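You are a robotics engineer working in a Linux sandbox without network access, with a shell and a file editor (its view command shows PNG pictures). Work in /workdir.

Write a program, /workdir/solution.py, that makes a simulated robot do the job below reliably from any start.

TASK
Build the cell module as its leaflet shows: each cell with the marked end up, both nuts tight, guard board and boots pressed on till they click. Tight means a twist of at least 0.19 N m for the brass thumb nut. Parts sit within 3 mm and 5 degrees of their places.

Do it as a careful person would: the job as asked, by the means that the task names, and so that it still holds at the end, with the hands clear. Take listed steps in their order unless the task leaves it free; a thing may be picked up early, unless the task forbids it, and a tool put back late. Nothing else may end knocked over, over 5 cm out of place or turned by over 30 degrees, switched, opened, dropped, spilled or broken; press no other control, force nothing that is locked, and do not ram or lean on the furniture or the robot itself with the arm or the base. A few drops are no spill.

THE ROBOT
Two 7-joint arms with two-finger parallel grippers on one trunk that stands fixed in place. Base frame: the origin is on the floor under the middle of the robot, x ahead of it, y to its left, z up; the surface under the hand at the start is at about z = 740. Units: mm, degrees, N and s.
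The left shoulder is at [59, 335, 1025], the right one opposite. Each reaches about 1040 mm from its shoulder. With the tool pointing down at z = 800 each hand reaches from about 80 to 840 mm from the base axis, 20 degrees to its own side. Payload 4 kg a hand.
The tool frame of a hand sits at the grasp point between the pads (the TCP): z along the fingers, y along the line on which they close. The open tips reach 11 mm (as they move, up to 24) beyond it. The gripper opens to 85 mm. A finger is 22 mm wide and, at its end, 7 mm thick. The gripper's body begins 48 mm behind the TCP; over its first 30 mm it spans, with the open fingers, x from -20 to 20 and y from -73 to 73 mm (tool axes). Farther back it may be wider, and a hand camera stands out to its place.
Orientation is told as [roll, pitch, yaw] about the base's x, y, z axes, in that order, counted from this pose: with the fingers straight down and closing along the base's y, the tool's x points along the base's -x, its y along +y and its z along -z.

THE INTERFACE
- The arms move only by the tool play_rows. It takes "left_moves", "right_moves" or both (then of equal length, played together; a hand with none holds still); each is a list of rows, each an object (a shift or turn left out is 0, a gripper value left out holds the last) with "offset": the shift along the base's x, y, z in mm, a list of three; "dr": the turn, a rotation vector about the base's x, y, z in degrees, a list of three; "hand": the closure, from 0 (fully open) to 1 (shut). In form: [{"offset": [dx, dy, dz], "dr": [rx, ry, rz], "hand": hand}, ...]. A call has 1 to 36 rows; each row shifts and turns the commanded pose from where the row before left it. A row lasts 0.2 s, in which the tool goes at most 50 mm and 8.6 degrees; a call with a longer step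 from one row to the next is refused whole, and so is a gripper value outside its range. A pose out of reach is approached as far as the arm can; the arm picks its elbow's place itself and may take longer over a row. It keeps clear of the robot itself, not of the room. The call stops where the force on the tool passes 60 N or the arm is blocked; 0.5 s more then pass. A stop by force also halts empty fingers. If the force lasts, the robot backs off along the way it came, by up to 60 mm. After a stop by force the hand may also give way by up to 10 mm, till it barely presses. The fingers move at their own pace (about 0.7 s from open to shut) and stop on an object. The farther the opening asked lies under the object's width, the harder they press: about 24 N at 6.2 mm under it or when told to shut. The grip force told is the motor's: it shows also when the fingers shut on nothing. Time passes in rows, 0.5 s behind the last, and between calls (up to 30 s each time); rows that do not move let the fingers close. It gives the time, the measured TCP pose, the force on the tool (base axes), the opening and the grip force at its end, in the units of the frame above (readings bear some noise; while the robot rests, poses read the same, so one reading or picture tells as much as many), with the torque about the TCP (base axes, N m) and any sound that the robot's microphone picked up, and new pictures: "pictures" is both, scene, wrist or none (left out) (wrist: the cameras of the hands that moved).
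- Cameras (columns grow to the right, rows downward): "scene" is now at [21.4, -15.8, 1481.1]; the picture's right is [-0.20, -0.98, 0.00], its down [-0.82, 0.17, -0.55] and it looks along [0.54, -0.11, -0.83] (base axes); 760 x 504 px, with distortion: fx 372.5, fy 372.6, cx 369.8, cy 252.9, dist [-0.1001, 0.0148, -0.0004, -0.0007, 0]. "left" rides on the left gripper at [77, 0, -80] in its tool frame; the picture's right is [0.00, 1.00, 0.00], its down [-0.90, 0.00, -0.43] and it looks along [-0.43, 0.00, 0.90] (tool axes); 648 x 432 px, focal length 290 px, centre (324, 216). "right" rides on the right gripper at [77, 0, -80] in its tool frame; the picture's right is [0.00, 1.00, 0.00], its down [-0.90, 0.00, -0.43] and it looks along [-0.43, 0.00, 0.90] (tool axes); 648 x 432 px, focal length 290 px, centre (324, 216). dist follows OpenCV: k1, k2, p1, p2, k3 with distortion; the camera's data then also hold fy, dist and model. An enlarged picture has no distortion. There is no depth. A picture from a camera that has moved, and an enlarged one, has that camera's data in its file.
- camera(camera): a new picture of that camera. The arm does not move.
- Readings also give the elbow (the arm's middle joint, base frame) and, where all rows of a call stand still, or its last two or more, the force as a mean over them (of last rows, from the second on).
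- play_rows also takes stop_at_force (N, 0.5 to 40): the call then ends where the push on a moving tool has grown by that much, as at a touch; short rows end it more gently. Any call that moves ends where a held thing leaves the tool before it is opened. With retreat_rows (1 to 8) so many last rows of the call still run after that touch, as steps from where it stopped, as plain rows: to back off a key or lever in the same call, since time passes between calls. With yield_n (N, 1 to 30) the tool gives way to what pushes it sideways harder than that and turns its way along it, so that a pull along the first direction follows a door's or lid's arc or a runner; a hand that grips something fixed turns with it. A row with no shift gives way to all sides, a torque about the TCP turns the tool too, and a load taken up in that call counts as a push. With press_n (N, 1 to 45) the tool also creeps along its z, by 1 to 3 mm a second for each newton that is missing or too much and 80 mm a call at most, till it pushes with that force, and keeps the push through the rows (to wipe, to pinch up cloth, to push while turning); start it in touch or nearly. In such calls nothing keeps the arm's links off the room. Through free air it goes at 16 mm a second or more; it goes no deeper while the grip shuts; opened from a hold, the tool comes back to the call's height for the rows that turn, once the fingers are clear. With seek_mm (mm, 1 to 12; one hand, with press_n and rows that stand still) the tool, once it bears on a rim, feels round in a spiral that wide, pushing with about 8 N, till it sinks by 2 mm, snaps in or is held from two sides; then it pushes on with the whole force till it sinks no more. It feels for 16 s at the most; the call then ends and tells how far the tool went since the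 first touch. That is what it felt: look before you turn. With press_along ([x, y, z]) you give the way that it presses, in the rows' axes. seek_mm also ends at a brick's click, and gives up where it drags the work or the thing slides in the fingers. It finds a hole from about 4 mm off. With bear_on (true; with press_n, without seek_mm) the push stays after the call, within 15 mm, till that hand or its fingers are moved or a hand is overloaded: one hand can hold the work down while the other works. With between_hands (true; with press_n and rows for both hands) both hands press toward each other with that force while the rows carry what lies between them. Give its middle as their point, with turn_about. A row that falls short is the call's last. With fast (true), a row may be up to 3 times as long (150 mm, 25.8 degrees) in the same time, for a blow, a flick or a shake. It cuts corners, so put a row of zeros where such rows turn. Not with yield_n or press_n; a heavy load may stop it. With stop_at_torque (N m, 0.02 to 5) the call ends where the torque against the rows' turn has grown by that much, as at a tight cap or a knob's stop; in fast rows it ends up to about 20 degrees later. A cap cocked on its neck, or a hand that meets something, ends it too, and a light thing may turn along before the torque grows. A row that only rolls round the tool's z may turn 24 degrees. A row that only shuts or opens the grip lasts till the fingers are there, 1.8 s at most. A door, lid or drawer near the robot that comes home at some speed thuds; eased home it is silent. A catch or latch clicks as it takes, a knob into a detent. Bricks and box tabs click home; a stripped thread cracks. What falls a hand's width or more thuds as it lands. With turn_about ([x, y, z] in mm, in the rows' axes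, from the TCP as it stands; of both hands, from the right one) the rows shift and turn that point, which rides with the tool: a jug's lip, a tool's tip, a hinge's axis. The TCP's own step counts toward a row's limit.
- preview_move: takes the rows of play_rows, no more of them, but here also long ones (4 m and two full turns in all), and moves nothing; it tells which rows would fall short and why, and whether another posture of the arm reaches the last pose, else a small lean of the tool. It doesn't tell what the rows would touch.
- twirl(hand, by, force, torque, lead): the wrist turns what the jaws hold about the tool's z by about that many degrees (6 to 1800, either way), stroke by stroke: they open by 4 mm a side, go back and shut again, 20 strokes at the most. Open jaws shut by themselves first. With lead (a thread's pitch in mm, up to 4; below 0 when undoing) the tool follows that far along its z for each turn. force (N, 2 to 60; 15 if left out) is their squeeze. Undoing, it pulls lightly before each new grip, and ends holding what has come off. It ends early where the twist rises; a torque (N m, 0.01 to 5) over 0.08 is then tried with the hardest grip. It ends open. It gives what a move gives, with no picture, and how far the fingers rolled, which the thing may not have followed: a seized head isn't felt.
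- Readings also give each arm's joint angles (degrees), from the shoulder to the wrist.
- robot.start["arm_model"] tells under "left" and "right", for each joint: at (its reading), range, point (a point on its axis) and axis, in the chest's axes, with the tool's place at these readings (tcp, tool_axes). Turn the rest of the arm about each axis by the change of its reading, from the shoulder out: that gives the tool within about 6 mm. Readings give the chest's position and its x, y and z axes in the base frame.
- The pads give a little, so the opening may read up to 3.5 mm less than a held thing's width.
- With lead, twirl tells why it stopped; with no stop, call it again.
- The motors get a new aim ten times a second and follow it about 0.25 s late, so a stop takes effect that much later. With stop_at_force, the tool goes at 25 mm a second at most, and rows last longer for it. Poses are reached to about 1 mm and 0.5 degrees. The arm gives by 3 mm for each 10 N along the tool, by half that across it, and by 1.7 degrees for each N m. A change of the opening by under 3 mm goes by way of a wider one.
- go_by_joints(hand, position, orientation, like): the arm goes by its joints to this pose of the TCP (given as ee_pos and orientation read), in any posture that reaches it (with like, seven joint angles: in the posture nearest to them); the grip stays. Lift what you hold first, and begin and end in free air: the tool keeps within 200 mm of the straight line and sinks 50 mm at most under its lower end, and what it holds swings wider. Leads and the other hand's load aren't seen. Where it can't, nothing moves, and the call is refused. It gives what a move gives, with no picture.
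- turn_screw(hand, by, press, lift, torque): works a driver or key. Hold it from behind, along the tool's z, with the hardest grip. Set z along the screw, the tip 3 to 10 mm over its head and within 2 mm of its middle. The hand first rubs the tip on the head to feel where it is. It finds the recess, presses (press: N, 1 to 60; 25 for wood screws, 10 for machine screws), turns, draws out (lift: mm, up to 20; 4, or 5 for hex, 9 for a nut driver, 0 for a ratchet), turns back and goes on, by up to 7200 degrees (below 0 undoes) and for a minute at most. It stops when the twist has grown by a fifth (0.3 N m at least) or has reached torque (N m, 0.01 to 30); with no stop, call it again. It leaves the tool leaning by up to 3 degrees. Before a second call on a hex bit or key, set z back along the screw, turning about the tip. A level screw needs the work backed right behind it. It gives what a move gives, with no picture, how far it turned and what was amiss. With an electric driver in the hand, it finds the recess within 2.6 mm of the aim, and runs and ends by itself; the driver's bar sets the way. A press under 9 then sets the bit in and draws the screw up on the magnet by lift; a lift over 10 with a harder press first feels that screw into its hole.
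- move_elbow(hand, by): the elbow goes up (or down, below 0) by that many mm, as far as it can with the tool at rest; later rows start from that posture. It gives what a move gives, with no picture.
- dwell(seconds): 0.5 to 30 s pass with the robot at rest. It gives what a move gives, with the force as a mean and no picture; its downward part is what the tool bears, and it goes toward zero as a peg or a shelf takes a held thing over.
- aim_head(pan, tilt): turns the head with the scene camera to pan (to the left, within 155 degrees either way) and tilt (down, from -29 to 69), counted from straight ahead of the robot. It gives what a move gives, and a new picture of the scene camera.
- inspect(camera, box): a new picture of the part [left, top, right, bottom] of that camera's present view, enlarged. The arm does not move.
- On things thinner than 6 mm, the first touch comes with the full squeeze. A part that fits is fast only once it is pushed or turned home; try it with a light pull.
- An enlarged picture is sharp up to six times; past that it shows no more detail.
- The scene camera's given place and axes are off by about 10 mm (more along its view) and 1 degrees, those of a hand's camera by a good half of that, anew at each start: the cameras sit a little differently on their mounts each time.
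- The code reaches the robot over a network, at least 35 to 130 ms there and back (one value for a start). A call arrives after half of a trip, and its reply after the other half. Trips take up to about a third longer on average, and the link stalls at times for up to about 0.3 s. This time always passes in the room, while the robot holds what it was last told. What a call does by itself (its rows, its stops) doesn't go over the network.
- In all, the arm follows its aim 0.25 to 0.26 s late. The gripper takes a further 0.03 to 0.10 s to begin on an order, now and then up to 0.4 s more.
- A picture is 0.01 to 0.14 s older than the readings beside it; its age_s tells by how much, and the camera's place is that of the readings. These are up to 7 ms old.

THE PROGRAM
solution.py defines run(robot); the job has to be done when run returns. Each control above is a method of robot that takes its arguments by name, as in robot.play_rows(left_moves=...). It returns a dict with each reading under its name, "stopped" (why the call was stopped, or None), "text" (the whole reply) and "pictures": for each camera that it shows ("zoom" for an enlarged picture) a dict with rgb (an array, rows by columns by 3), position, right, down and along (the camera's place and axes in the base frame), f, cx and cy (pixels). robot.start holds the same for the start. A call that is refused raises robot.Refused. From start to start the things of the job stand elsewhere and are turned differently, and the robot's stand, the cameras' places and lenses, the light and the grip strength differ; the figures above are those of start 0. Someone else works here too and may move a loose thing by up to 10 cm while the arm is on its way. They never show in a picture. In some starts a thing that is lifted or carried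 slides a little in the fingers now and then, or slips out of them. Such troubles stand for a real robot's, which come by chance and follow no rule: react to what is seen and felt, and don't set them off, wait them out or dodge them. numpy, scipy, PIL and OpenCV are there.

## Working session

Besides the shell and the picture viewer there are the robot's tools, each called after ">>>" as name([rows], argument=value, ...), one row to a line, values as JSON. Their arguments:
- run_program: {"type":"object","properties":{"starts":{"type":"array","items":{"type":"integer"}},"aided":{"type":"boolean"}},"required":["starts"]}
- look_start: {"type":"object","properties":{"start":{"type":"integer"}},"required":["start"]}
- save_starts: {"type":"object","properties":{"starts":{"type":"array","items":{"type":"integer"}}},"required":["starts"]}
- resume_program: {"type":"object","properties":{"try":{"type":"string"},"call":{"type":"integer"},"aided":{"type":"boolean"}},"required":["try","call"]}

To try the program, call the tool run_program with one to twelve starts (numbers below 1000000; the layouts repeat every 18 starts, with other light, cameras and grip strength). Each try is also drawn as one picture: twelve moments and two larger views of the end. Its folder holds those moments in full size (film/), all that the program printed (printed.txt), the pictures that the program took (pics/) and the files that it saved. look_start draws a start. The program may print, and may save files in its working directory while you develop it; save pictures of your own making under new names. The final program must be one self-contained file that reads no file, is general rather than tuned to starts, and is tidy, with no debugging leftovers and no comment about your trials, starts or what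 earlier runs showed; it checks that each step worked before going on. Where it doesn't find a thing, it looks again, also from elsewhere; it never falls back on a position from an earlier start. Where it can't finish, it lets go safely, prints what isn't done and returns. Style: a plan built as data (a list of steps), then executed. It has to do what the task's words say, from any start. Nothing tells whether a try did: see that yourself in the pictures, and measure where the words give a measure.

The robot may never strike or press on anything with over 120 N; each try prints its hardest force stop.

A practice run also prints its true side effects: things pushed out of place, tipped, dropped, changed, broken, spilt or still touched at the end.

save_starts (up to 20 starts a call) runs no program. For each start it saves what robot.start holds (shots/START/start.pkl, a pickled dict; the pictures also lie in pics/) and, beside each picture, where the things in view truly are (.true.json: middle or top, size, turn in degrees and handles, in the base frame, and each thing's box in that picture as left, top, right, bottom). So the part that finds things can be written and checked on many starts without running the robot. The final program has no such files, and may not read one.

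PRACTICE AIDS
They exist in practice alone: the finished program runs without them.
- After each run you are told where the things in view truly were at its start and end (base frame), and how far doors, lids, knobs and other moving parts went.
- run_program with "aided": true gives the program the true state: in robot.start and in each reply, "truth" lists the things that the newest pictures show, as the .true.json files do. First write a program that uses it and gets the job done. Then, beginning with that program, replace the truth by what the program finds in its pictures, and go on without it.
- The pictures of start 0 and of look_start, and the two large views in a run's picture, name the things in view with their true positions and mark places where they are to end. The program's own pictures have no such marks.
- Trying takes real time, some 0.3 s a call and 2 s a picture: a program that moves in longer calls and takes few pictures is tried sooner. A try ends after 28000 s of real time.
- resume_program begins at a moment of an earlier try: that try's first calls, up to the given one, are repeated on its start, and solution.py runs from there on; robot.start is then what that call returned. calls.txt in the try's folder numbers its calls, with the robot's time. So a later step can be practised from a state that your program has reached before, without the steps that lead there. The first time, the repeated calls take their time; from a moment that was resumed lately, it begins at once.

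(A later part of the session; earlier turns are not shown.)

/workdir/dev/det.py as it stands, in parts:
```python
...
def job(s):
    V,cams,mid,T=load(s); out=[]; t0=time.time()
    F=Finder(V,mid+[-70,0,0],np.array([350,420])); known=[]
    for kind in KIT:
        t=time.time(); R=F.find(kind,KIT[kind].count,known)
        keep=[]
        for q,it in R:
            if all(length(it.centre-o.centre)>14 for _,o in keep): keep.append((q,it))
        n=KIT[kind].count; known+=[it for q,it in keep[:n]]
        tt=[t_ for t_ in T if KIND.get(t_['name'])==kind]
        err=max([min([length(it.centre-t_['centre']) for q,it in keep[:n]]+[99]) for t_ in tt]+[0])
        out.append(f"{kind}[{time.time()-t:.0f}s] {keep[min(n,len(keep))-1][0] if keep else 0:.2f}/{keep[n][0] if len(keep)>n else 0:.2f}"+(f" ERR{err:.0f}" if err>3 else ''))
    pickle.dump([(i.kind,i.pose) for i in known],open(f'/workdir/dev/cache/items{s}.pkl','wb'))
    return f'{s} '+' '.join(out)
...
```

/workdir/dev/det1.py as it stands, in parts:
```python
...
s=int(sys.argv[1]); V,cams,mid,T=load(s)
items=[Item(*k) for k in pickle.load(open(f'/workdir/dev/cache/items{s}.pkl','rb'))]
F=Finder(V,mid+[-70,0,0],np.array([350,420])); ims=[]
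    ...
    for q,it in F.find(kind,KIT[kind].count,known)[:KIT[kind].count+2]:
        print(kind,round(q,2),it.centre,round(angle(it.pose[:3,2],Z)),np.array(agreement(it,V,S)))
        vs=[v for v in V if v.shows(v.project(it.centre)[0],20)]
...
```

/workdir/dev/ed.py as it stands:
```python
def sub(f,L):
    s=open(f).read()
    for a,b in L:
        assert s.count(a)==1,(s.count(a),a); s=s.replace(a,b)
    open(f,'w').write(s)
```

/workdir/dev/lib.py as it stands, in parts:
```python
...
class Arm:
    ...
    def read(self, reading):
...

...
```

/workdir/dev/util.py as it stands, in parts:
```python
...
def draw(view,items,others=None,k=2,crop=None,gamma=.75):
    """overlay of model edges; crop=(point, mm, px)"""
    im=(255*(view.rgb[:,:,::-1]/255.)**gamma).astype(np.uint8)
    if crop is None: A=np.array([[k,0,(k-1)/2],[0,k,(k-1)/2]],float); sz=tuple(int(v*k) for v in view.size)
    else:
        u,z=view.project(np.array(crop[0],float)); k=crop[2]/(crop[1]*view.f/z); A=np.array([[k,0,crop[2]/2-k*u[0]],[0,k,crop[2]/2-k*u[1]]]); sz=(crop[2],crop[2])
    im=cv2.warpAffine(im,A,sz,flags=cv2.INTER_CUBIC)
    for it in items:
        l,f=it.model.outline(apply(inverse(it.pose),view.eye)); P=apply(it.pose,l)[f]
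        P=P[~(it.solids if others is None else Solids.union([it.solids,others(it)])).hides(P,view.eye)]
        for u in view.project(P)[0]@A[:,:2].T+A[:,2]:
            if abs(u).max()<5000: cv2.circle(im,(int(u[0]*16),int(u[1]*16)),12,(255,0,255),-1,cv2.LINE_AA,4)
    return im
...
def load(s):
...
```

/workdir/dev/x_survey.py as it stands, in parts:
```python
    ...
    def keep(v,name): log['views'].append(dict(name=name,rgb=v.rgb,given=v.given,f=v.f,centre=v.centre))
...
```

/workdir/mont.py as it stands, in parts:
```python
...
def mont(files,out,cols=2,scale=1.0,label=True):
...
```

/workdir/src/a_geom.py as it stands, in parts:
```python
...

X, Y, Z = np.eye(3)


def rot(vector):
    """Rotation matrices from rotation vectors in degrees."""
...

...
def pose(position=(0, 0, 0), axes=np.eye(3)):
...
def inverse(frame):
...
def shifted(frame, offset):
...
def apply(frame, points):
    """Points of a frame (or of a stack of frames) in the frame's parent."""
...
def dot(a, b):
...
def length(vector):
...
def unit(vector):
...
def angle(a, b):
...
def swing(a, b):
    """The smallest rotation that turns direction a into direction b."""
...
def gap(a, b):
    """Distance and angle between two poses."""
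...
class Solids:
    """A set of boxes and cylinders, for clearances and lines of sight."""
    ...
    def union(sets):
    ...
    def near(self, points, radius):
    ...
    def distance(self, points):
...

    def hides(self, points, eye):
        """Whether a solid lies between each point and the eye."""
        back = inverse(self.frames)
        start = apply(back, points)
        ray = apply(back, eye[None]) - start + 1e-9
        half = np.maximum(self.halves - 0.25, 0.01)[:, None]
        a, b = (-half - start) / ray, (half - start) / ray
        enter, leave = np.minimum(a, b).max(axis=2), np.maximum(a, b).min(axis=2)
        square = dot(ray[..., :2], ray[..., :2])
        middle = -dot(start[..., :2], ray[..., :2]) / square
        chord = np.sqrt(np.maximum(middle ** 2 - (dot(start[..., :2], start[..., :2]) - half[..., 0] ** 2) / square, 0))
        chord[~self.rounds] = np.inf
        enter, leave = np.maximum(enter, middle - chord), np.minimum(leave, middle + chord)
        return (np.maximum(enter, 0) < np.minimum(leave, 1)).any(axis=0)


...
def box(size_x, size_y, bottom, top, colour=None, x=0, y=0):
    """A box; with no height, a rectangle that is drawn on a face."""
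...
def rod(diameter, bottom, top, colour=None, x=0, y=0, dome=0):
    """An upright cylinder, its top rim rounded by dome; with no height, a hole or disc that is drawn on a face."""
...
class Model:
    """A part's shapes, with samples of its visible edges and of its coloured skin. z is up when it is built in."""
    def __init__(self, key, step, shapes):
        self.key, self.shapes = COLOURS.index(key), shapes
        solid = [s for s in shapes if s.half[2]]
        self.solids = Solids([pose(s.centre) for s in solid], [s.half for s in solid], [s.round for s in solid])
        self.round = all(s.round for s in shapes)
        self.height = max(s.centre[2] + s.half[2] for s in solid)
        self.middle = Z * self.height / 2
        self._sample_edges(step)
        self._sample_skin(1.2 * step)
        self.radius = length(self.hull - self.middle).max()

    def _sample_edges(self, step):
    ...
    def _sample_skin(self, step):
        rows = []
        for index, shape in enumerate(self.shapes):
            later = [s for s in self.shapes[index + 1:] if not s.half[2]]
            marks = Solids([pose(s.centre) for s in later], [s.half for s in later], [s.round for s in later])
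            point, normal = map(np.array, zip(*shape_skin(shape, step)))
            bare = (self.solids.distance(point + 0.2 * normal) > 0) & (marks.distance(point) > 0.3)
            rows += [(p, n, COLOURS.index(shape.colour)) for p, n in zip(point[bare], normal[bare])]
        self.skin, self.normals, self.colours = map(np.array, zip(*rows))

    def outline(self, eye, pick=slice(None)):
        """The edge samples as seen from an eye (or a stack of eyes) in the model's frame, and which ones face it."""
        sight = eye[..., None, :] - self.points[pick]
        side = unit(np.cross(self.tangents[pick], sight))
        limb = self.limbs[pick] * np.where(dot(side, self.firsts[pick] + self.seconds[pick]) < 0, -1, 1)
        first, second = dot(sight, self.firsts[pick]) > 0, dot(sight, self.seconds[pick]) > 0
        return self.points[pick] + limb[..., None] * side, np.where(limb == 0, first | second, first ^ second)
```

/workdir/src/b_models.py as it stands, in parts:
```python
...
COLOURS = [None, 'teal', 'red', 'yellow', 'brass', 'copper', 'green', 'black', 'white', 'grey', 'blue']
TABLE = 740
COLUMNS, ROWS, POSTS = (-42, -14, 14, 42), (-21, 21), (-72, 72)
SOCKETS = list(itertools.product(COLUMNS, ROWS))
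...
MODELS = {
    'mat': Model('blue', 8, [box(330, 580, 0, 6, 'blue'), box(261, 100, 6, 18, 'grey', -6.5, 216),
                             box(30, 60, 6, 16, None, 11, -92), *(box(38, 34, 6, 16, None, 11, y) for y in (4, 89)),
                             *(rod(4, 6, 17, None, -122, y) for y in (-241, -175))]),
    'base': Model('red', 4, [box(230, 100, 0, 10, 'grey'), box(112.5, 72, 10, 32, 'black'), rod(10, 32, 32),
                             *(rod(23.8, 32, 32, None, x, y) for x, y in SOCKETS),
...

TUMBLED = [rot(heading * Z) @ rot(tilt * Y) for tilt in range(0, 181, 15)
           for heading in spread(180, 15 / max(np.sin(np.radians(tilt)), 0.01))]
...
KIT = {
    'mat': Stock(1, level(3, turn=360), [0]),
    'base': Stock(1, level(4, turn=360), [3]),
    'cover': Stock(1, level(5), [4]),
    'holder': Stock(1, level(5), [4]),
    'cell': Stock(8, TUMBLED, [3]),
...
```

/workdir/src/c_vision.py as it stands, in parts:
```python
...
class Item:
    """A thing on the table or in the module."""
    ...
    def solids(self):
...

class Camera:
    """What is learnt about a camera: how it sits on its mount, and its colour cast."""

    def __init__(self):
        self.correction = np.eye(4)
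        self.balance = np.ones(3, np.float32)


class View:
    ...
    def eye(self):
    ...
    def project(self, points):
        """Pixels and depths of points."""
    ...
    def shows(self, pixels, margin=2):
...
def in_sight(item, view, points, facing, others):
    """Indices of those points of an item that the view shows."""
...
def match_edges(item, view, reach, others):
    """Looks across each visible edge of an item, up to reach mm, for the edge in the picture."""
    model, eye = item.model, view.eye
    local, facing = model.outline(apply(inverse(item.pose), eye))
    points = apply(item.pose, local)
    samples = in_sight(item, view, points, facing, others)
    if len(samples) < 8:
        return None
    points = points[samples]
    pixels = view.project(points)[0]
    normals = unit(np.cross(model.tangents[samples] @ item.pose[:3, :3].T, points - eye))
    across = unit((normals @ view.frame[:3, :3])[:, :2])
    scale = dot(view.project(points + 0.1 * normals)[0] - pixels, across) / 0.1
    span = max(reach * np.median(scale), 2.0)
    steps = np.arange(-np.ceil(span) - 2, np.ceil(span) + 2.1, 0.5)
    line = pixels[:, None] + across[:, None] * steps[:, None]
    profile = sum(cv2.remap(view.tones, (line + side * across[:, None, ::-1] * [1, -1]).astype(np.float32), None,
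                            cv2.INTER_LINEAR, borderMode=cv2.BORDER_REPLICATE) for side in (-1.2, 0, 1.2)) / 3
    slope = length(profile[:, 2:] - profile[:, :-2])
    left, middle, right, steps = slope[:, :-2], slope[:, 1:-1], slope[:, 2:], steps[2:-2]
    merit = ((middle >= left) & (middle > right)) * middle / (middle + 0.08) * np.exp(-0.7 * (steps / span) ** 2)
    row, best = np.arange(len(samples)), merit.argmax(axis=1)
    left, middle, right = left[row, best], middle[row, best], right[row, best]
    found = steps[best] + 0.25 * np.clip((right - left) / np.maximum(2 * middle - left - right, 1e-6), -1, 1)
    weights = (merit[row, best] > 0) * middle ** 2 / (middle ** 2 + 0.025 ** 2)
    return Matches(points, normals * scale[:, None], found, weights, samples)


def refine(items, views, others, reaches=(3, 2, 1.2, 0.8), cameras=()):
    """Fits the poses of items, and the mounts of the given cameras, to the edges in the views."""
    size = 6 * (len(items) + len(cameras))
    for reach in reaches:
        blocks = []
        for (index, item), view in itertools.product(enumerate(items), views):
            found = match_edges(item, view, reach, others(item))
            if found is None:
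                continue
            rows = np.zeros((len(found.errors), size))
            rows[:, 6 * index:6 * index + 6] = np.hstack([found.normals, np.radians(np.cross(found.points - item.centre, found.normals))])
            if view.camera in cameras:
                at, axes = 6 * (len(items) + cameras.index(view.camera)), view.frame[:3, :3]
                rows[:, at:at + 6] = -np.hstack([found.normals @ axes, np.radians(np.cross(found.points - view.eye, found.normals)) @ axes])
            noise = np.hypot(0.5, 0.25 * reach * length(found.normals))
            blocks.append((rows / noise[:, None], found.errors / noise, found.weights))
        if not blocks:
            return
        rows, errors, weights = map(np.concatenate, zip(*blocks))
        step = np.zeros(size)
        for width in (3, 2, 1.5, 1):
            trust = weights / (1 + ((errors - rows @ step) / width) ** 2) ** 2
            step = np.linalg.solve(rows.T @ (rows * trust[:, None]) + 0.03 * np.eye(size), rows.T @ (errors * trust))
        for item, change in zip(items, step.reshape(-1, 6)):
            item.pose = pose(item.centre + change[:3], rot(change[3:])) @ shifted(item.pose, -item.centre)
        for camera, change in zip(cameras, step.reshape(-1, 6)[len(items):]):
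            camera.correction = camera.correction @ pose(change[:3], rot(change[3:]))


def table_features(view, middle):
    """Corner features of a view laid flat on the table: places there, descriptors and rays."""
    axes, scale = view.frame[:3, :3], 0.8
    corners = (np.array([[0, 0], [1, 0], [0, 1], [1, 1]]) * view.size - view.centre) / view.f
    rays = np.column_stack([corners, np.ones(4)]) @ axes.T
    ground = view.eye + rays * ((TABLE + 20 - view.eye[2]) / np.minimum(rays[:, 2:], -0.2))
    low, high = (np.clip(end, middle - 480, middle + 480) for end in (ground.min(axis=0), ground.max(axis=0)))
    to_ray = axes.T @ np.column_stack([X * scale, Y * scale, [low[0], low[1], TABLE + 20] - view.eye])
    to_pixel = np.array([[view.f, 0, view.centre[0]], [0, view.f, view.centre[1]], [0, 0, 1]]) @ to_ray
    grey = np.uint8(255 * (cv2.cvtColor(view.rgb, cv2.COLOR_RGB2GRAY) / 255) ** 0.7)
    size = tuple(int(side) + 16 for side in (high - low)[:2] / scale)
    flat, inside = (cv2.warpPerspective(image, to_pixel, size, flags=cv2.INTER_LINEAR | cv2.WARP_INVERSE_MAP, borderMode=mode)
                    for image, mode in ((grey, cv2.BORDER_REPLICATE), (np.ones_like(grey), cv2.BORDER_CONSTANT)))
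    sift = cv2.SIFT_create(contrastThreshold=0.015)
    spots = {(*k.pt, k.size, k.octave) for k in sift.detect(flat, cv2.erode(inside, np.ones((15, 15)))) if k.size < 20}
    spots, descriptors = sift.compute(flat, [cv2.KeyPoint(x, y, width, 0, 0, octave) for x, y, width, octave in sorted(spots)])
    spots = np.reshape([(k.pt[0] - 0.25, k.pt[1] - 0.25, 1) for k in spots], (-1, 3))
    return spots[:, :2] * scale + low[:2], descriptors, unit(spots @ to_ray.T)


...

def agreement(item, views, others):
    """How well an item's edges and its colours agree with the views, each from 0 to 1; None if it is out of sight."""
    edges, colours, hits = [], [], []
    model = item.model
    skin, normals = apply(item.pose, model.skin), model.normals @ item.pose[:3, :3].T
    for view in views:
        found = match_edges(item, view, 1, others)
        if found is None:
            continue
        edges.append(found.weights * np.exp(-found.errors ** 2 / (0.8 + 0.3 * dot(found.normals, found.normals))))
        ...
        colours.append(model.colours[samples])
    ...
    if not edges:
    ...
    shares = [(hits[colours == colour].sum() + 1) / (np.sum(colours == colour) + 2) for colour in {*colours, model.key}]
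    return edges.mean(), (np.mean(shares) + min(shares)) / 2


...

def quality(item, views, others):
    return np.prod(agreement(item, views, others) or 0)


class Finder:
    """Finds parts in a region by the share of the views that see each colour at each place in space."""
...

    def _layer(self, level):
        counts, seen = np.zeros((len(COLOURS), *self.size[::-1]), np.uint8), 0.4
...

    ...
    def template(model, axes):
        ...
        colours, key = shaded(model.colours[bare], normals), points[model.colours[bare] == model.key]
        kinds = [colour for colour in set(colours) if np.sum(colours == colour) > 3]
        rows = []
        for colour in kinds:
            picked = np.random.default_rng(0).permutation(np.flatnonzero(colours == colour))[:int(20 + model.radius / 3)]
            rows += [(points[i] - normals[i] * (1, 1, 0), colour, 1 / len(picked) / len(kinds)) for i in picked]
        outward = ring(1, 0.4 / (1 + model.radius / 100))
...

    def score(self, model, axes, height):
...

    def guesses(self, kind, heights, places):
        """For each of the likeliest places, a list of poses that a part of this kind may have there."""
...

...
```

View /workdir/pics/m.png

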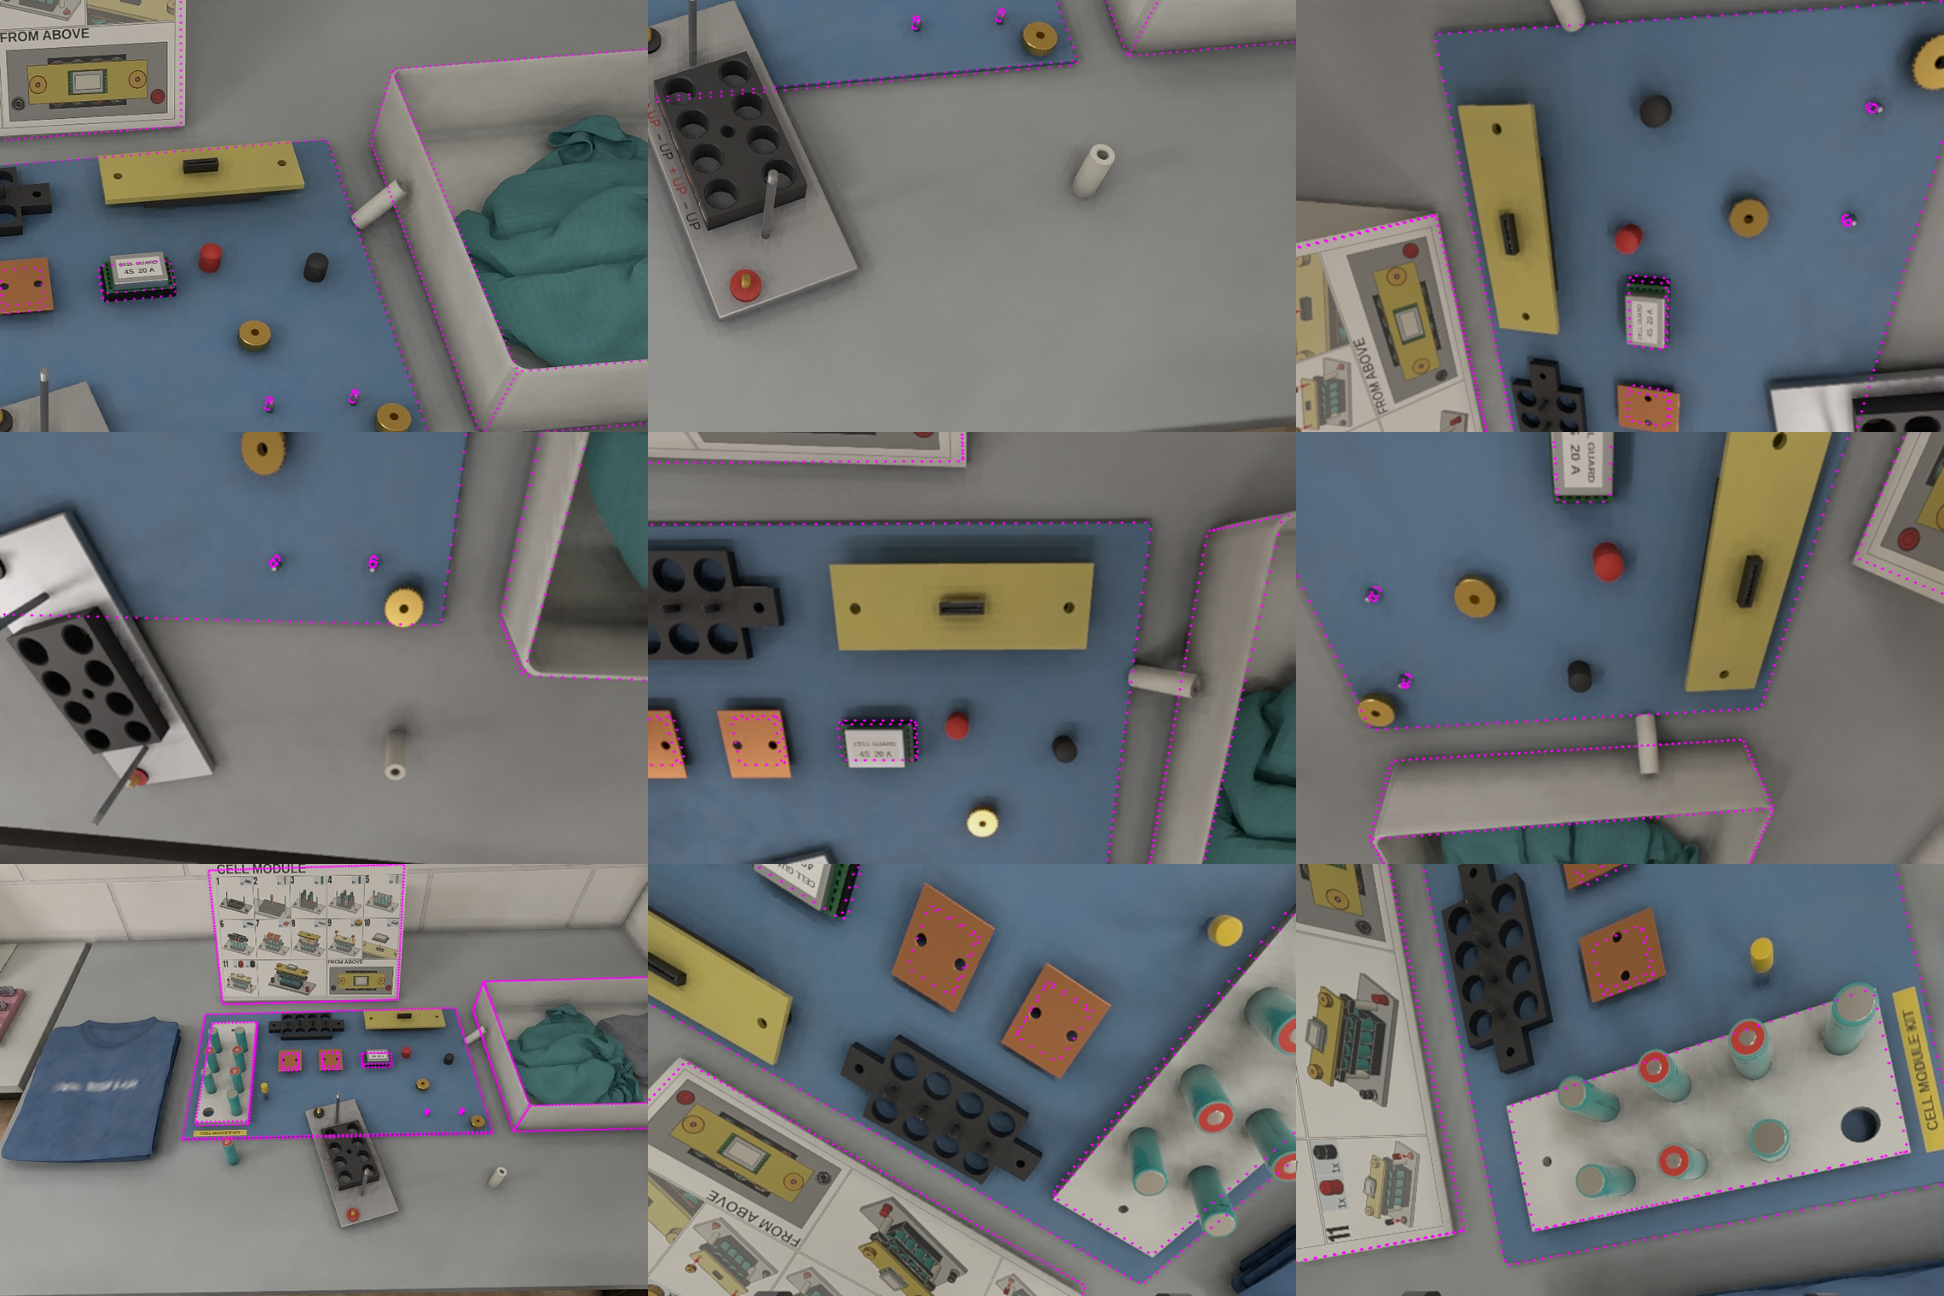

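```bash
cd /workdir && python3 - <<'E'
import sys,pickle; sys.path.insert(0,'/workdir/dev')
from ed import sub
sub('src/a_geom.py',[('''    def hides(self, points, eye):
        """Whether a solid lies between each point and the eye."""
        back = inverse(self.frames)
        start = apply(back, points)
        ray = apply(back, eye[None]) - start + 1e-9
        half = np.maximum(self.halves - 0.25, 0.01)[:, None]
''','''    def entries(self, starts, ends):
        """How far along each line, from 0 to 1, it first enters a solid; 1 if it enters none."""
        back = inverse(self.frames)
        start = apply(back, starts)
        ray = apply(back, np.atleast_2d(ends)) - start + 1e-9
        half = np.maximum(self.halves - 0.25, 0.01)[:, None]
'''),('''        enter, leave = np.maximum(enter, middle - chord), np.minimum(leave, middle + chord)
        return (np.maximum(enter, 0) < np.minimum(leave, 1)).any(axis=0)
''','''        enter, leave = np.maximum(enter, middle - chord).clip(0), np.minimum(leave, middle + chord)
        return np.where(enter < leave, enter, 1).min(axis=0, initial=1)

    def hides(self, points, eye):
        return self.entries(points, eye) < 1


class Relief:
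    """How high the solids rise over each square millimetre of the table."""

    CORNER, SIZE = np.array([0, -1000]), np.array([1300, 2000])

    def __init__(self, solids):
        self.heights = np.full(self.SIZE, TABLE, np.float32)
        for frame, half, is_round in zip(solids.frames, solids.halves + 0.5, solids.rounds):
            middle, extent = frame[:2, 3] - self.CORNER, np.abs(frame[:2, :3]) @ half + 1
            patch = tuple(map(slice, *np.clip([middle - extent, middle + extent], 0, self.SIZE).astype(int)))
            feet = np.insert(np.mgrid[patch].reshape(2, -1).T + self.CORNER, 2, TABLE, axis=1)
            rise = 500 * (1 - Solids(frame, half, [is_round]).entries(feet + 500 * Z, feet))
            self.heights[patch] = np.maximum(self.heights[patch], TABLE + rise.reshape(self.heights[patch].shape))
        self.widened = lru_cache(None)(self._widened)

    def _widened(self, margin):
        return cv2.dilate(self.heights, cv2.getStructuringElement(cv2.MORPH_ELLIPSE, (2 * margin + 1,) * 2))

    def under(self, points, margin=0):
        """The greatest height within a margin round each point."""
        cells = np.clip(points[..., :2] - self.CORNER + 0.5, 0, self.SIZE - 1).astype(int)
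        return self.widened(margin)[cells[..., 0], cells[..., 1]]
'''),("X, Y, Z = np.eye(3)\n","X, Y, Z = np.eye(3)\nTABLE = 740\n")])
sub('src/b_models.py',[("TABLE = 740\n",""),("rod(4, 6, 17, None, -122, y)","rod(5, 6, 22, None, -122, y)"),
("""    'base': Model(""","""    'bin': Model('grey', 8, [box(322, 465, 0, 85, 'grey')]),
    'shirts': Model('blue', 20, [box(350, 290, 0, 30, 'blue')]),
    'leaflet': Model('grey', 8, [box(3, 420, 0, 320, 'grey')]),
    'base': Model("""),
('''TUMBLED = [''','''SURROUNDINGS = {'bin': pose((0, -563.5, 0)), 'shirts': pose((0, 465, 0)), 'leaflet': pose((201, 46, 0), rot(28 * Y))}

TUMBLED = [''')])
s=open('src/c_vision.py').read()
a=s.index('def refine'); b=s.index('def table_features')
s=s[:a]+'''def refine(groups, views, things, reaches=NEAR, slack=LOOSE, cameras=()):
    """Fits groups of items, each moving as one body, and the mounts of the given cameras to the edges in the views.

    things may hide them; slack is how far a group may be off, in mm along x, y, z and in degrees about them.
    """
    others = {item: solids_of(things, item) for group in groups for item in group}
    prior = np.concatenate([np.tile(slack, len(groups)), np.tile(LOOSE, len(cameras))]) ** -2.0
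    total = np.zeros(len(prior))
    for reach in reaches:
        blocks = []
        for (index, group), view in itertools.product(enumerate(groups), views):
            for found in filter(None, (match_edges(item, view, reach, others[item]) for item in group)):
                rows = np.zeros((len(found.errors), len(prior) // 6, 2, 3))
                rows[:, index] = sensitivity(found, group[0].centre)
                if view.camera in cameras:
                    rows[:, len(groups) + cameras.index(view.camera)] = -sensitivity(found, view.eye) @ view.frame[:3, :3]
                noise = np.hypot(0.5, 0.25 * reach * length(found.normals))
                blocks.append((rows.reshape(len(noise), -1) / noise[:, None], found.errors / noise, found.weights))
        if not blocks:
            return
        rows, errors, weights = map(np.concatenate, zip(*blocks))
        step = np.zeros(len(prior))
        for width in (3, 2, 1.5, 1):
            trust = weights / (1 + ((errors - rows @ step) / width) ** 2) ** 2
            step = np.linalg.solve(rows.T @ (rows * trust[:, None]) + np.diag(prior), rows.T @ (errors * trust) - prior * total)
        total += step
        for group, change in zip(groups, step.reshape(-1, 6)):
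            motion = pose(group[0].centre + change[:3], rot(change[3:])) @ pose(-group[0].centre)
            for item in group:
                item.pose = motion @ item.pose
        for camera, change in zip(cameras, step.reshape(-1, 6)[len(groups):]):
            camera.correction = camera.correction @ pose(change[:3], rot(change[3:]))


def sensitivity(found, pivot):
    """By how many pixels each matched edge moves for a millimetre of shift and a degree of turn about a pivot."""
    return np.stack([found.normals, np.radians(np.cross(found.points - pivot, found.normals))], axis=1)


'''+s[b:]
s=s[:s.index('    def guesses')]+'''    def guesses(self, model, frames, places, relief):
        """Poses that a part may have, at each of the likeliest places; frames give the heights and orientations to try."""
        spots = np.dstack(np.meshgrid(*map(np.arange, self.size))) * self.GRID + self.corner
        floor = relief.under(spots)
        scores = np.array([self.score(model, frame[:3, :3], frame[2, 3]) * (floor < apply(frame, model.hull - model.middle)[:, 2].min() + 5)
                           for frame in frames], np.float16)
        best = scores.max(axis=0).astype(np.float32)
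        for _ in range(places):
            row, column = np.unravel_index(best.argmax(), best.shape)
            if best[row, column] < 0.2:
                return
            cv2.circle(best, (int(column), int(row)), int(max(0.45 * model.radius, 14) / self.GRID), -1, -1)
            patch = slice(max(row - 2, 0), row + 3), slice(max(column - 2, 0), column + 3)
            around, tried = scores[(..., *patch)].reshape(len(frames), -1), []
            for index in np.argsort(-around.max(axis=1)):
                frame = shifted(frames[index], (*spots[patch].reshape(-1, 2)[around[index].argmax()], 0)) @ pose(-model.middle)
                if len(tried) < 90 / model.radius and all(model.turn_between(frame, other) > 35 for other in tried):
                    tried.append(frame)
                    yield frame

    def settle(self, kind, frame, known):
        """The part fitted to the views from a guess, either way up, with its quality."""
        item = Item(kind, frame)
        refine([[item]], self.views, known, FAR)
        trials = [item]
        if item.model.round:
            trials.append(Item(kind, item.pose @ item.model.flip))
            refine([trials[1:]], self.views, known)
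        firm = solids_of(thing for thing in known if thing.kind != 'mat')
        rated = []
        for trial in trials:
            hull = apply(trial.pose, trial.model.hull)
            possible = hull[:, 2].min() > TABLE - 6 and firm.distance(hull).min() > -4
            rated.append((possible * quality(trial, self.views, known) * (1 + 0.05 * trial.pose[2, 2]), trial))
        return max(rated, key=lambda pair: pair[0])

    def find(self, kind, count, known, heights=None):
        """Up to count parts of a kind that are none of the known things."""
        model, relief = MODELS[kind], Relief(solids_of(thing for thing in known if thing.kind != 'mat'))
        frames = [pose(Z * (TABLE + height - ((model.hull - model.middle) @ axes[2]).min()), axes)
                  for height in heights or KIT[kind].heights for axes in KIT[kind].orientations]
        rated = []
        for tilted in (False, True):
            pool = [frame for frame in frames if (abs(frame[2, 2]) < 0.99) == tilted]
            if pool:
                rated += [self.settle(kind, frame, known) for frame in self.guesses(model, pool, count + 3, relief)]
            found = []
            for merit, item in sorted(rated, key=lambda pair: -pair[0]):
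                if all(other.solids.distance(apply(item.pose, model.skin * 0.8 + model.middle * 0.2)).min() > -0.5 for _, other in found):
                    found.append((merit, item))
            if sum(merit > SURE for merit, _ in found) >= count:
                break
        return found


'''
open('src/c_vision.py','w').write(s)
sub('src/c_vision.py',[("\nHUES =","\nFAR, NEAR = (6, 4, 3, 2, 1.2, 0.8), (3, 2, 1.2, 0.8)\nLOOSE, SLIDING = (20, 20, 20, 30, 30, 30), (10, 10, 0.02, 0.01, 0.01, 5)\nSURE, LIKELY = 0.5, 0.3\nHUES ="),
('''class Camera:''','''def solids_of(things, but=None):
    return Solids.union(thing.solids for thing in things if thing is not but)


class Camera:'''),
("samples = in_sight(item, view, points, facing, others)","samples = in_sight(item, view, points + unit(eye - points) * np.minimum(model.limbs, 3)[:, None], facing, others)"),
("def agreement(item, views, others):","def agreement(item, views, things):"),("    model = item.model\n    skin,","    model, others = item.model, solids_of(things, item)\n    skin,"),
("return edges.mean(),","return edges.sum() / (len(edges) + 20),"),
("def quality(item, views, others):\n    return np.prod(agreement(item, views, others) or 0)","def quality(item, views, things):\n    return np.prod(agreement(item, views, things) or 0)"),
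('''        kinds = [colour for colour in set(colours) if np.sum(colours == colour) > 3]
        rows = []
        for colour in kinds:
''','''        shares = {colour: np.sqrt(np.sum(colours == colour)) for colour in set(colours) - {COLOURS.index('grey')}}
        rows = []
        for colour, share in shares.items():
'''),("1 / len(picked) / len(kinds))","share / sum(shares.values()) / len(picked))"),
("    def _layer","    def _layer") ])
sub('src/a_geom.py',[('''        self._sample_edges(step)
''','''        self.flip = pose(Z * self.height, rot(180 * X))
        self._sample_edges(step)
'''),('''    def outline(self, eye, pick=slice(None)):
        """The edge samples as seen from an eye (or a stack of eyes) in the model's frame, and which ones face it."""
        sight = eye[..., None, :] - self.points[pick]
        side = unit(np.cross(self.tangents[pick], sight))
        limb = self.limbs[pick] * np.where(dot(side, self.firsts[pick] + self.seconds[pick]) < 0, -1, 1)
        first, second = dot(sight, self.firsts[pick]) > 0, dot(sight, self.seconds[pick]) > 0
        return self.points[pick] + limb[..., None] * side, np.where(limb == 0, first | second, first ^ second)
''','''    def outline(self, eye):
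        """The edge samples as seen from an eye in the model's frame, and which ones face it."""
        sight = eye - self.points
        side = unit(np.cross(self.tangents, sight))
        limb = self.limbs * np.where(dot(side, self.firsts + self.seconds) < 0, -1, 1)
        first, second = dot(sight, self.firsts) > 0, dot(sight, self.seconds) > 0
        return self.points + limb[:, None] * side, np.where(limb == 0, first | second, first ^ second)

    def turn_between(self, a, b):
        """The angle between two poses; of a round part, between the lines of its axis."""
        return 90 - abs(90 - angle(a[:3, 2], b[:3, 2])) if self.round else gap(a, b)[1]
''')])
sub('dev/det.py',[('''        keep=[]
        for q,it in R:
            if all(length(it.centre-o.centre)>14 for _,o in keep): keep.append((q,it))
''','''        keep=R
        if kind=='mat':
            m=R[0][1].pose; m=pose((*m[:2,3],TABLE),swing(m[:3,2],Z)@m[:3,:3])
            S=[Item(k,m@p) for k,p in SURROUNDINGS.items()]; p0=[i.pose for i in S]; refine([[i] for i in S],V,S,FAR,SLIDING); known+=S
            out.append(str(np.array([gap(a,b.pose)[0] for a,b in zip(p0,S)]).round()))
''')])
sub('dev/det1.py',[("agreement(it,V,S)","agreement(it,V,known)")])
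E
./build.sh; python3 dev/det.py 18 31 21 22 24 25 29 30 32 35
```

```text
18 [1. 4. 7.] mat[3s] 0.35/0.00 base[2s] 0.57/0.04 cover[1s] 0.53/0.00 holder[1s] 0.79/0.00 cell[1s] 0.53/0.00 plate[1s] 0.74/0.14 board[1s] 0.53/0.03 sensor[0s] 0.79/0.30 nut[5s] 0.47/0.21 red boot[0s] 0.70/0.00 black boot[0s] 0.68/0.16 sleeve[0s] 0.52/0.38 ERR4
31 [2. 3. 3.] mat[3s] 0.36/0.00 base[2s] 0.64/0.00 cover[1s] 0.63/0.00 holder[1s] 0.88/0.00 cell[1s] 0.60/0.10 plate[1s] 0.81/0.00 board[1s] 0.58/0.02 sensor[0s] 0.75/0.29 nut[4s] 0.49/0.41 red boot[3s] 0.56/0.12 black boot[0s] 0.77/0.54 sleeve[0s] 0.78/0.51
21 [5. 4. 7.] mat[3s] 0.11/0.00 base[2s] 0.52/0.00 cover[1s] 0.51/0.00 holder[1s] 0.71/0.00 cell[5s] 0.18/0.14 ERR23 plate[1s] 0.67/0.00 board[2s] 0.46/0.02 sensor[0s] 0.69/0.25 nut[4s] 0.42/0.19 red boot[0s] 0.67/0.00 black boot[0s] 0.68/0.15 sleeve[0s] 0.59/0.12 ERR99
22 [2. 3. 3.] mat[3s] 0.36/0.00 base[2s] 0.62/0.01 cover[1s] 0.67/0.00 holder[1s] 0.83/0.00 cell[1s] 0.59/0.00 plate[1s] 0.81/0.14 board[2s] 0.49/0.00 sensor[2s] 0.52/0.29 nut[0s] 0.51/0.16 red boot[0s] 0.74/0.10 black boot[2s] 0.48/0.36 sleeve[0s] 0.77/0.40
24 [2. 6. 2.] mat[3s] 0.32/0.00 base[2s] 0.69/0.00 cover[1s] 0.62/0.00 holder[1s] 0.86/0.00 cell[1s] 0.57/0.00 plate[1s] 0.82/0.11 board[1s] 0.60/0.03 sensor[0s] 0.70/0.30 nut[1s] 0.52/0.14 red boot[0s] 0.71/0.00 black boot[0s] 0.74/0.00 sleeve[0s] 0.78/0.27
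25 [2. 4. 4.] mat[3s] 0.34/0.00 base[2s] 0.62/0.02 cover[1s] 0.55/0.00 holder[1s] 0.81/0.00 cell[1s] 0.57/0.00 plate[1s] 0.76/0.00 board[1s] 0.54/0.00 sensor[0s] 0.78/0.29 nut[5s] 0.49/0.21 red boot[0s] 0.77/0.00 black boot[0s] 0.66/0.42 sleeve[0s] 0.80/0.41
29 [4. 6. 6.] mat[3s] 0.30/0.00 base[2s] 0.69/0.00 cover[1s] 0.61/0.00 holder[1s] 0.85/0.00 cell[1s] 0.58/0.00 plate[1s] 0.78/0.14 board[1s] 0.59/0.00 sensor[3s] 0.69/0.25 nut[0s] 0.58/0.22 red boot[0s] 0.82/0.09 black boot[0s] 0.79/0.23 sleeve[0s] 0.54/0.27 ERR99
30 [1. 6. 2.] mat[3s] 0.36/0.00 base[2s] 0.60/0.03 cover[1s] 0.71/0.00 holder[1s] 0.78/0.00 cell[5s] 0.22/0.00 ERR10 plate[1s] 0.76/0.14 board[1s] 0.63/0.00 sensor[0s] 0.78/0.28 nut[1s] 0.55/0.17 red boot[0s] 0.72/0.09 black boot[0s] 0.65/0.11 sleeve[0s] 0.72/0.35
32 [0. 3. 4.] mat[3s] 0.37/0.00 base[2s] 0.69/0.03 cover[1s] 0.73/0.00 holder[1s] 0.87/0.00 cell[4s] 0.20/0.00 ERR14 plate[1s] 0.83/0.00 board[1s] 0.67/0.02 sensor[0s] 0.77/0.25 nut[3s] 0.48/0.39 red boot[0s] 0.78/0.11 black boot[0s] 0.75/0.16 sleeve[0s] 0.84/0.50
35 [ 1.  5. 10.] mat[3s] 0.37/0.00 base[2s] 0.66/0.04 cover[1s] 0.55/0.00 holder[1s] 0.84/0.00 cell[1s] 0.55/0.00 plate[1s] 0.78/0.13 board[1s] 0.61/0.00 sensor[0s] 0.69/0.30 nut[1s] 0.55/0.16 red boot[0s] 0.71/0.00 black boot[0s] 0.71/0.48 sleeve[0s] 0.77/0.14
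```

```bash
cd /workdir && cat > dev/det1.py <<'E'
from util import *
ims=[]
for arg in sys.argv[1:]:
    s,kind=arg.split(':'); s=int(s); V,cams,mid,T=load(s)
    items=[Item(*k) for k in pickle.load(open(f'/workdir/dev/cache/items{s}.pkl','rb'))]
    F=Finder(V,mid+[-70,0,0],np.array([350,420]))
    order=list(KIT); known=[i for i in items if (i.kind not in order and kind!='mat') or (i.kind in order and order.index(i.kind)<order.index(kind))]
    n=KIT[kind].count
    for q,it in F.find(kind,n,known)[max(0,n-2) if n<3 else n-1:n+(n<3)]:
        vs=[v for v in V if v.shows(v.project(it.centre)[0],10)]
        print(s,kind,round(q,2),it.centre,round(angle(it.pose[:3,2],Z)),np.array(agreement(it,V,known)),len(vs))
        for v in (vs*3)[-3:]: ims.append(draw(v,[it],crop=(it.centre,it.model.radius*2.8,160)))
mont(ims,'/workdir/pics/m.png',12)
E
python3 dev/det1.py 21:mat 21:cell 30:cell 32:cell 21:sleeve 29:sleeve 31:sleeve '31:black boot' '22:black boot' 31:nut 18:sleeve
```

```text
21 mat 0.11 [ 616.66 -140.58  750.99] 1 [0.15 0.72] 11
21 cell 0.18 [407.03  83.35 762.59] 111 [0.24 0.76] 3
30 cell 0.22 [477.89 187.17 759.36] 108 [0.42 0.52] 4
32 cell 0.2 [419.22 329.81 759.67] 104 [0.33 0.62] 3
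21 sleeve 0.7 [ 668.12 -361.22  770.18] 0 [0.68 0.98] 6
21 sleeve 0.59 [ 853.55 -333.15  766.46] 29 [0.56 1.  ] 3
21 sleeve 0.12 [818.82 -84.8  768.61] 13 [0.12 0.97] 4
29 sleeve 0.88 [748.8  -56.15 770.66] 0 [0.84 1.  ] 5
29 sleeve 0.54 [ 898.27 -255.61  772.8 ] 27 [0.52 1.  ] 4
29 sleeve 0.27 [ 944.18 -261.27  765.5 ] 4 [0.27 0.96] 3
31 sleeve 0.82 [ 466.39 -251.22  771.05] 1 [0.8  0.98] 4
31 sleeve 0.78 [ 679.17 -293.28  765.05] 0 [0.79 0.94] 5
31 sleeve 0.51 [ 876.69 -232.34  768.07] 29 [0.49 1.  ] 3
31 black boot 0.77 [ 638.28 -223.32  754.44] 0 [0.82 0.9 ] 6
31 black boot 0.54 [ 639.81 -103.37  752.22] 55 [0.54 0.97] 7
22 black boot 0.48 [ 288.82 -537.92  771.08] 49 [0.48 0.96] 0
22 black boot 0.36 [262.28  65.71 767.37] 41 [0.48 0.72] 0
31 nut 0.65 [ 547.03 -288.61  749.61] 31 [0.73 0.86] 6
31 nut 0.49 [ 550.46 -192.54  752.46] 3 [0.68 0.69] 7
31 nut 0.41 [ 884.75 -185.21  762.1 ] 44 [0.43 0.92] 3
18 sleeve 0.79 [ 359.94 -305.04  764.73] 0 [0.75 1.  ] 3
18 sleeve 0.52 [ 685.12 -343.08  766.75] 24 [0.53 0.93] 4
18 sleeve 0.38 [ 832.84 -194.6   767.22] 172 [0.41 0.98] 5
```

View /workdir/pics/m.png

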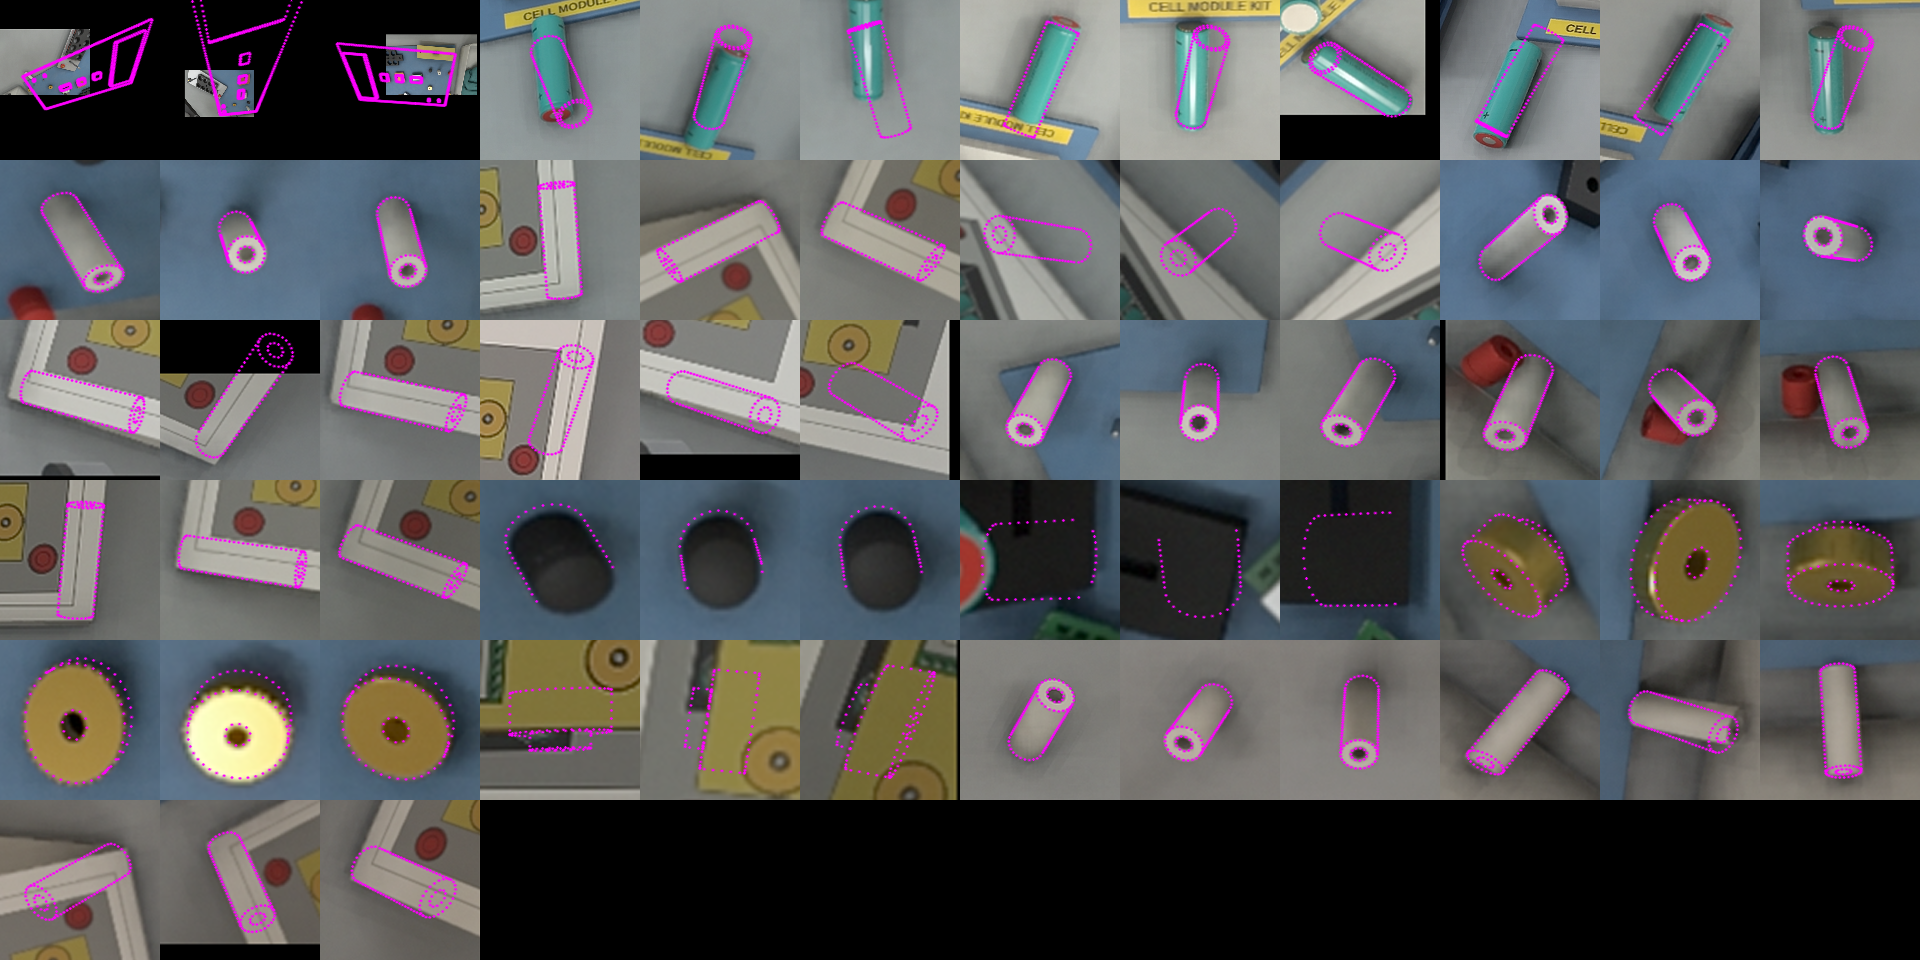

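```bash
cd /workdir && python3 - <<'E'
import sys,pickle; sys.path.insert(0,'/workdir/dev')
from ed import sub
sub('src/b_models.py',[("box(330, 580, 0, 6, 'blue'), box(261, 100, 6, 18, 'grey', -6.5, 216),","box(330, 580, 0, 6, 'blue'), box(263, 101, 6, 18, 'grey', -6.5, 216),")])
sub('src/a_geom.py',[('''        self.skin, self.normals, self.colours = map(np.array, zip(*rows))
''','''        self.skin, self.normals, self.colours = map(np.array, zip(*rows))
        inner = self.skin - 3 * self.normals
        self.core = np.vstack([self.middle, inner[self.solids.distance(inner) < -2.9]])
''')])
s=open('src/c_vision.py').read()
s=s[:s.index('    def guesses')]+'''    def guesses(self, model, frames, known):
        """For the likeliest places in turn, poses that a part may have there; frames are the heights and orientations to try."""
        spots = np.dstack(np.meshgrid(*map(np.arange, self.size))) * self.GRID + self.corner
        floor = Relief(solids_of(known)).under(spots)
        scores = np.array([self.score(model, frame[:3, :3], frame[2, 3]) * (floor < frame[2, 3] + 3) for frame in frames], np.float16)
        best = scores.max(axis=0).astype(np.float32)
        while best.max() > 0.2:
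            row, column = np.unravel_index(best.argmax(), best.shape)
            cv2.circle(best, (int(column), int(row)), int(max(0.45 * model.radius, 14) / self.GRID), -1, -1)
            patch = slice(max(row - 2, 0), row + 3), slice(max(column - 2, 0), column + 3)
            around, poses = scores[(..., *patch)].reshape(len(frames), -1), []
            for index in np.argsort(-around.max(axis=1)):
                frame = shifted(frames[index], (*spots[patch].reshape(-1, 2)[around[index].argmax()], 0)) @ pose(-model.middle)
                if all(model.turn_between(frame, other) > 600 / model.radius for other in poses):
                    poses.append(frame)
                if len(poses) > 90 / model.radius:
                    break
            yield poses

    def settle(self, item, known):
        """The part fitted to the views from a guess, either way up, with its quality."""
        if item.model.radius > 100:
            refine([[item]], self.views, known, (15, 10, 6), SLIDING)
        refine([[item]], self.views, known, FAR)
        trials = [item]
        if item.model.round:
            trials.append(Item(item.kind, item.pose @ item.model.flip))
            refine([[trial] for trial in trials], self.views, known)
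        return max(((trial.has_room(known) * quality(trial, self.views, known) * (1 + 0.05 * trial.pose[2, 2]), trial)
                    for trial in trials), key=lambda pair: pair[0])

    def find(self, kind, count, known, heights=None):
        """Up to count parts of a kind that are none of the known things: first upright ones, then tilted ones."""
        model, sure, rated = MODELS[kind], [], []
        frames = [pose(Z * (TABLE + height - ((model.hull - model.middle) @ axes[2]).min()), axes)
                  for height in heights or KIT[kind].heights for axes in KIT[kind].orientations]
        for tilted in (False, True):
            pool = [frame for frame in frames if (abs(frame[2, 2]) < 0.99) == tilted]
            if not pool or len(sure) >= count:
                continue
            others = known + sure
            places = ([item for item in (Item(kind, frame) for frame in poses) if item.has_room(others, 4)]
                      for poses in itertools.islice(self.guesses(model, pool, others), 60))
            for place in itertools.islice(filter(None, places), count - len(sure) + 4):
                rated += [self.settle(item, others) for item in place]
            found = {}
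            for merit, item in sorted(rated, key=lambda pair: -pair[0]):
                if item.has_room(found):
                    found[item] = merit
            sure = [item for item, merit in found.items() if merit > SURE and abs(item.pose[2, 2]) > 0.99]
        return [(merit, item) for item, merit in found.items()]


'''
open('src/c_vision.py','w').write(s)
sub('src/c_vision.py',[('''

def solids_of''','''
    def has_room(self, things, leeway=0):
        """Whether it keeps out of the table and the other things. It may stand in the mat's tray."""
        core = apply(self.pose, self.model.core)
        firm = solids_of(thing for thing in things if thing.kind != 'mat' or self.kind not in IN_TRAY)
        return core[:, 2].min() > TABLE - 2 - leeway and firm.near(self.centre, self.model.radius).distance(core).min() > -0.5 - leeway


def solids_of'''),
('''    profile = sum(cv2.remap(view.tones, (line + side * across[:, None, ::-1] * [1, -1]).astype(np.float32), None,
                            cv2.INTER_LINEAR, borderMode=cv2.BORDER_REPLICATE) for side in (-1.2, 0, 1.2)) / 3
    slope = length(profile[:, 2:] - profile[:, :-2])
''','''    strips = np.array([cv2.remap(view.tones, (line + side * across[:, None, ::-1] * [1, -1]).astype(np.float32), None,
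                                 cv2.INTER_LINEAR, borderMode=cv2.BORDER_REPLICATE) for side in (-1.2, 0, 1.2)])
    slope = length((strips[:, :, 2:] - strips[:, :, :-2]).mean(axis=0))
    slope *= slope ** 2 / (slope ** 2 + 0.7 * length(strips[2] - strips[0])[:, 1:-1] ** 2 + 1e-9)
'''),("FAR, NEAR = (6, 4, 3, 2, 1.2, 0.8)","FAR, NEAR = (6, 5, 4, 3, 2, 1.2, 0.8)")])
sub('src/b_models.py',[("box(3, 420, 0, 320, 'grey')","box(16, 420, 0, 320, 'grey', 6.5)"),("\nTUMBLED =","IN_TRAY = ('cell', 'sensor')\n\nTUMBLED =")])
sub('dev/util.py',[("P=P[~(it.solids if others is None else Solids.union([it.solids,others(it)])).hides(P,view.eye)]","P=P[~Solids.union([it.solids,view.blockers,solids_of(others or [],it)]).hides(P+unit(view.eye-P)*np.minimum(it.model.limbs[f],3)[:,None],view.eye)]")])
sub('dev/det.py',[("[{time.time()-t:.0f}s]",""),("f'{s} '","f'{s} {time.time()-t0:.0f}s '")])
E
./build.sh; python3 dev/det.py 18 31 21 22 24 25 29 30 32 35 $(seq 0 17)
```

```text
Still running in the background as job /tmp/bash_jobs.1000/10754a2def39 (pid 2732).
```

```bash
cd /workdir; cat /tmp/bash_jobs.1000/10754a2def39/{stdout,stderr,rc}; ps aux | grep det.py | head -3; nproc; uptime
```

```text
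Shell command timed out.
Tool interaction exceeded 880.0 seconds.
```

```bash

```

```text
(no output)
```

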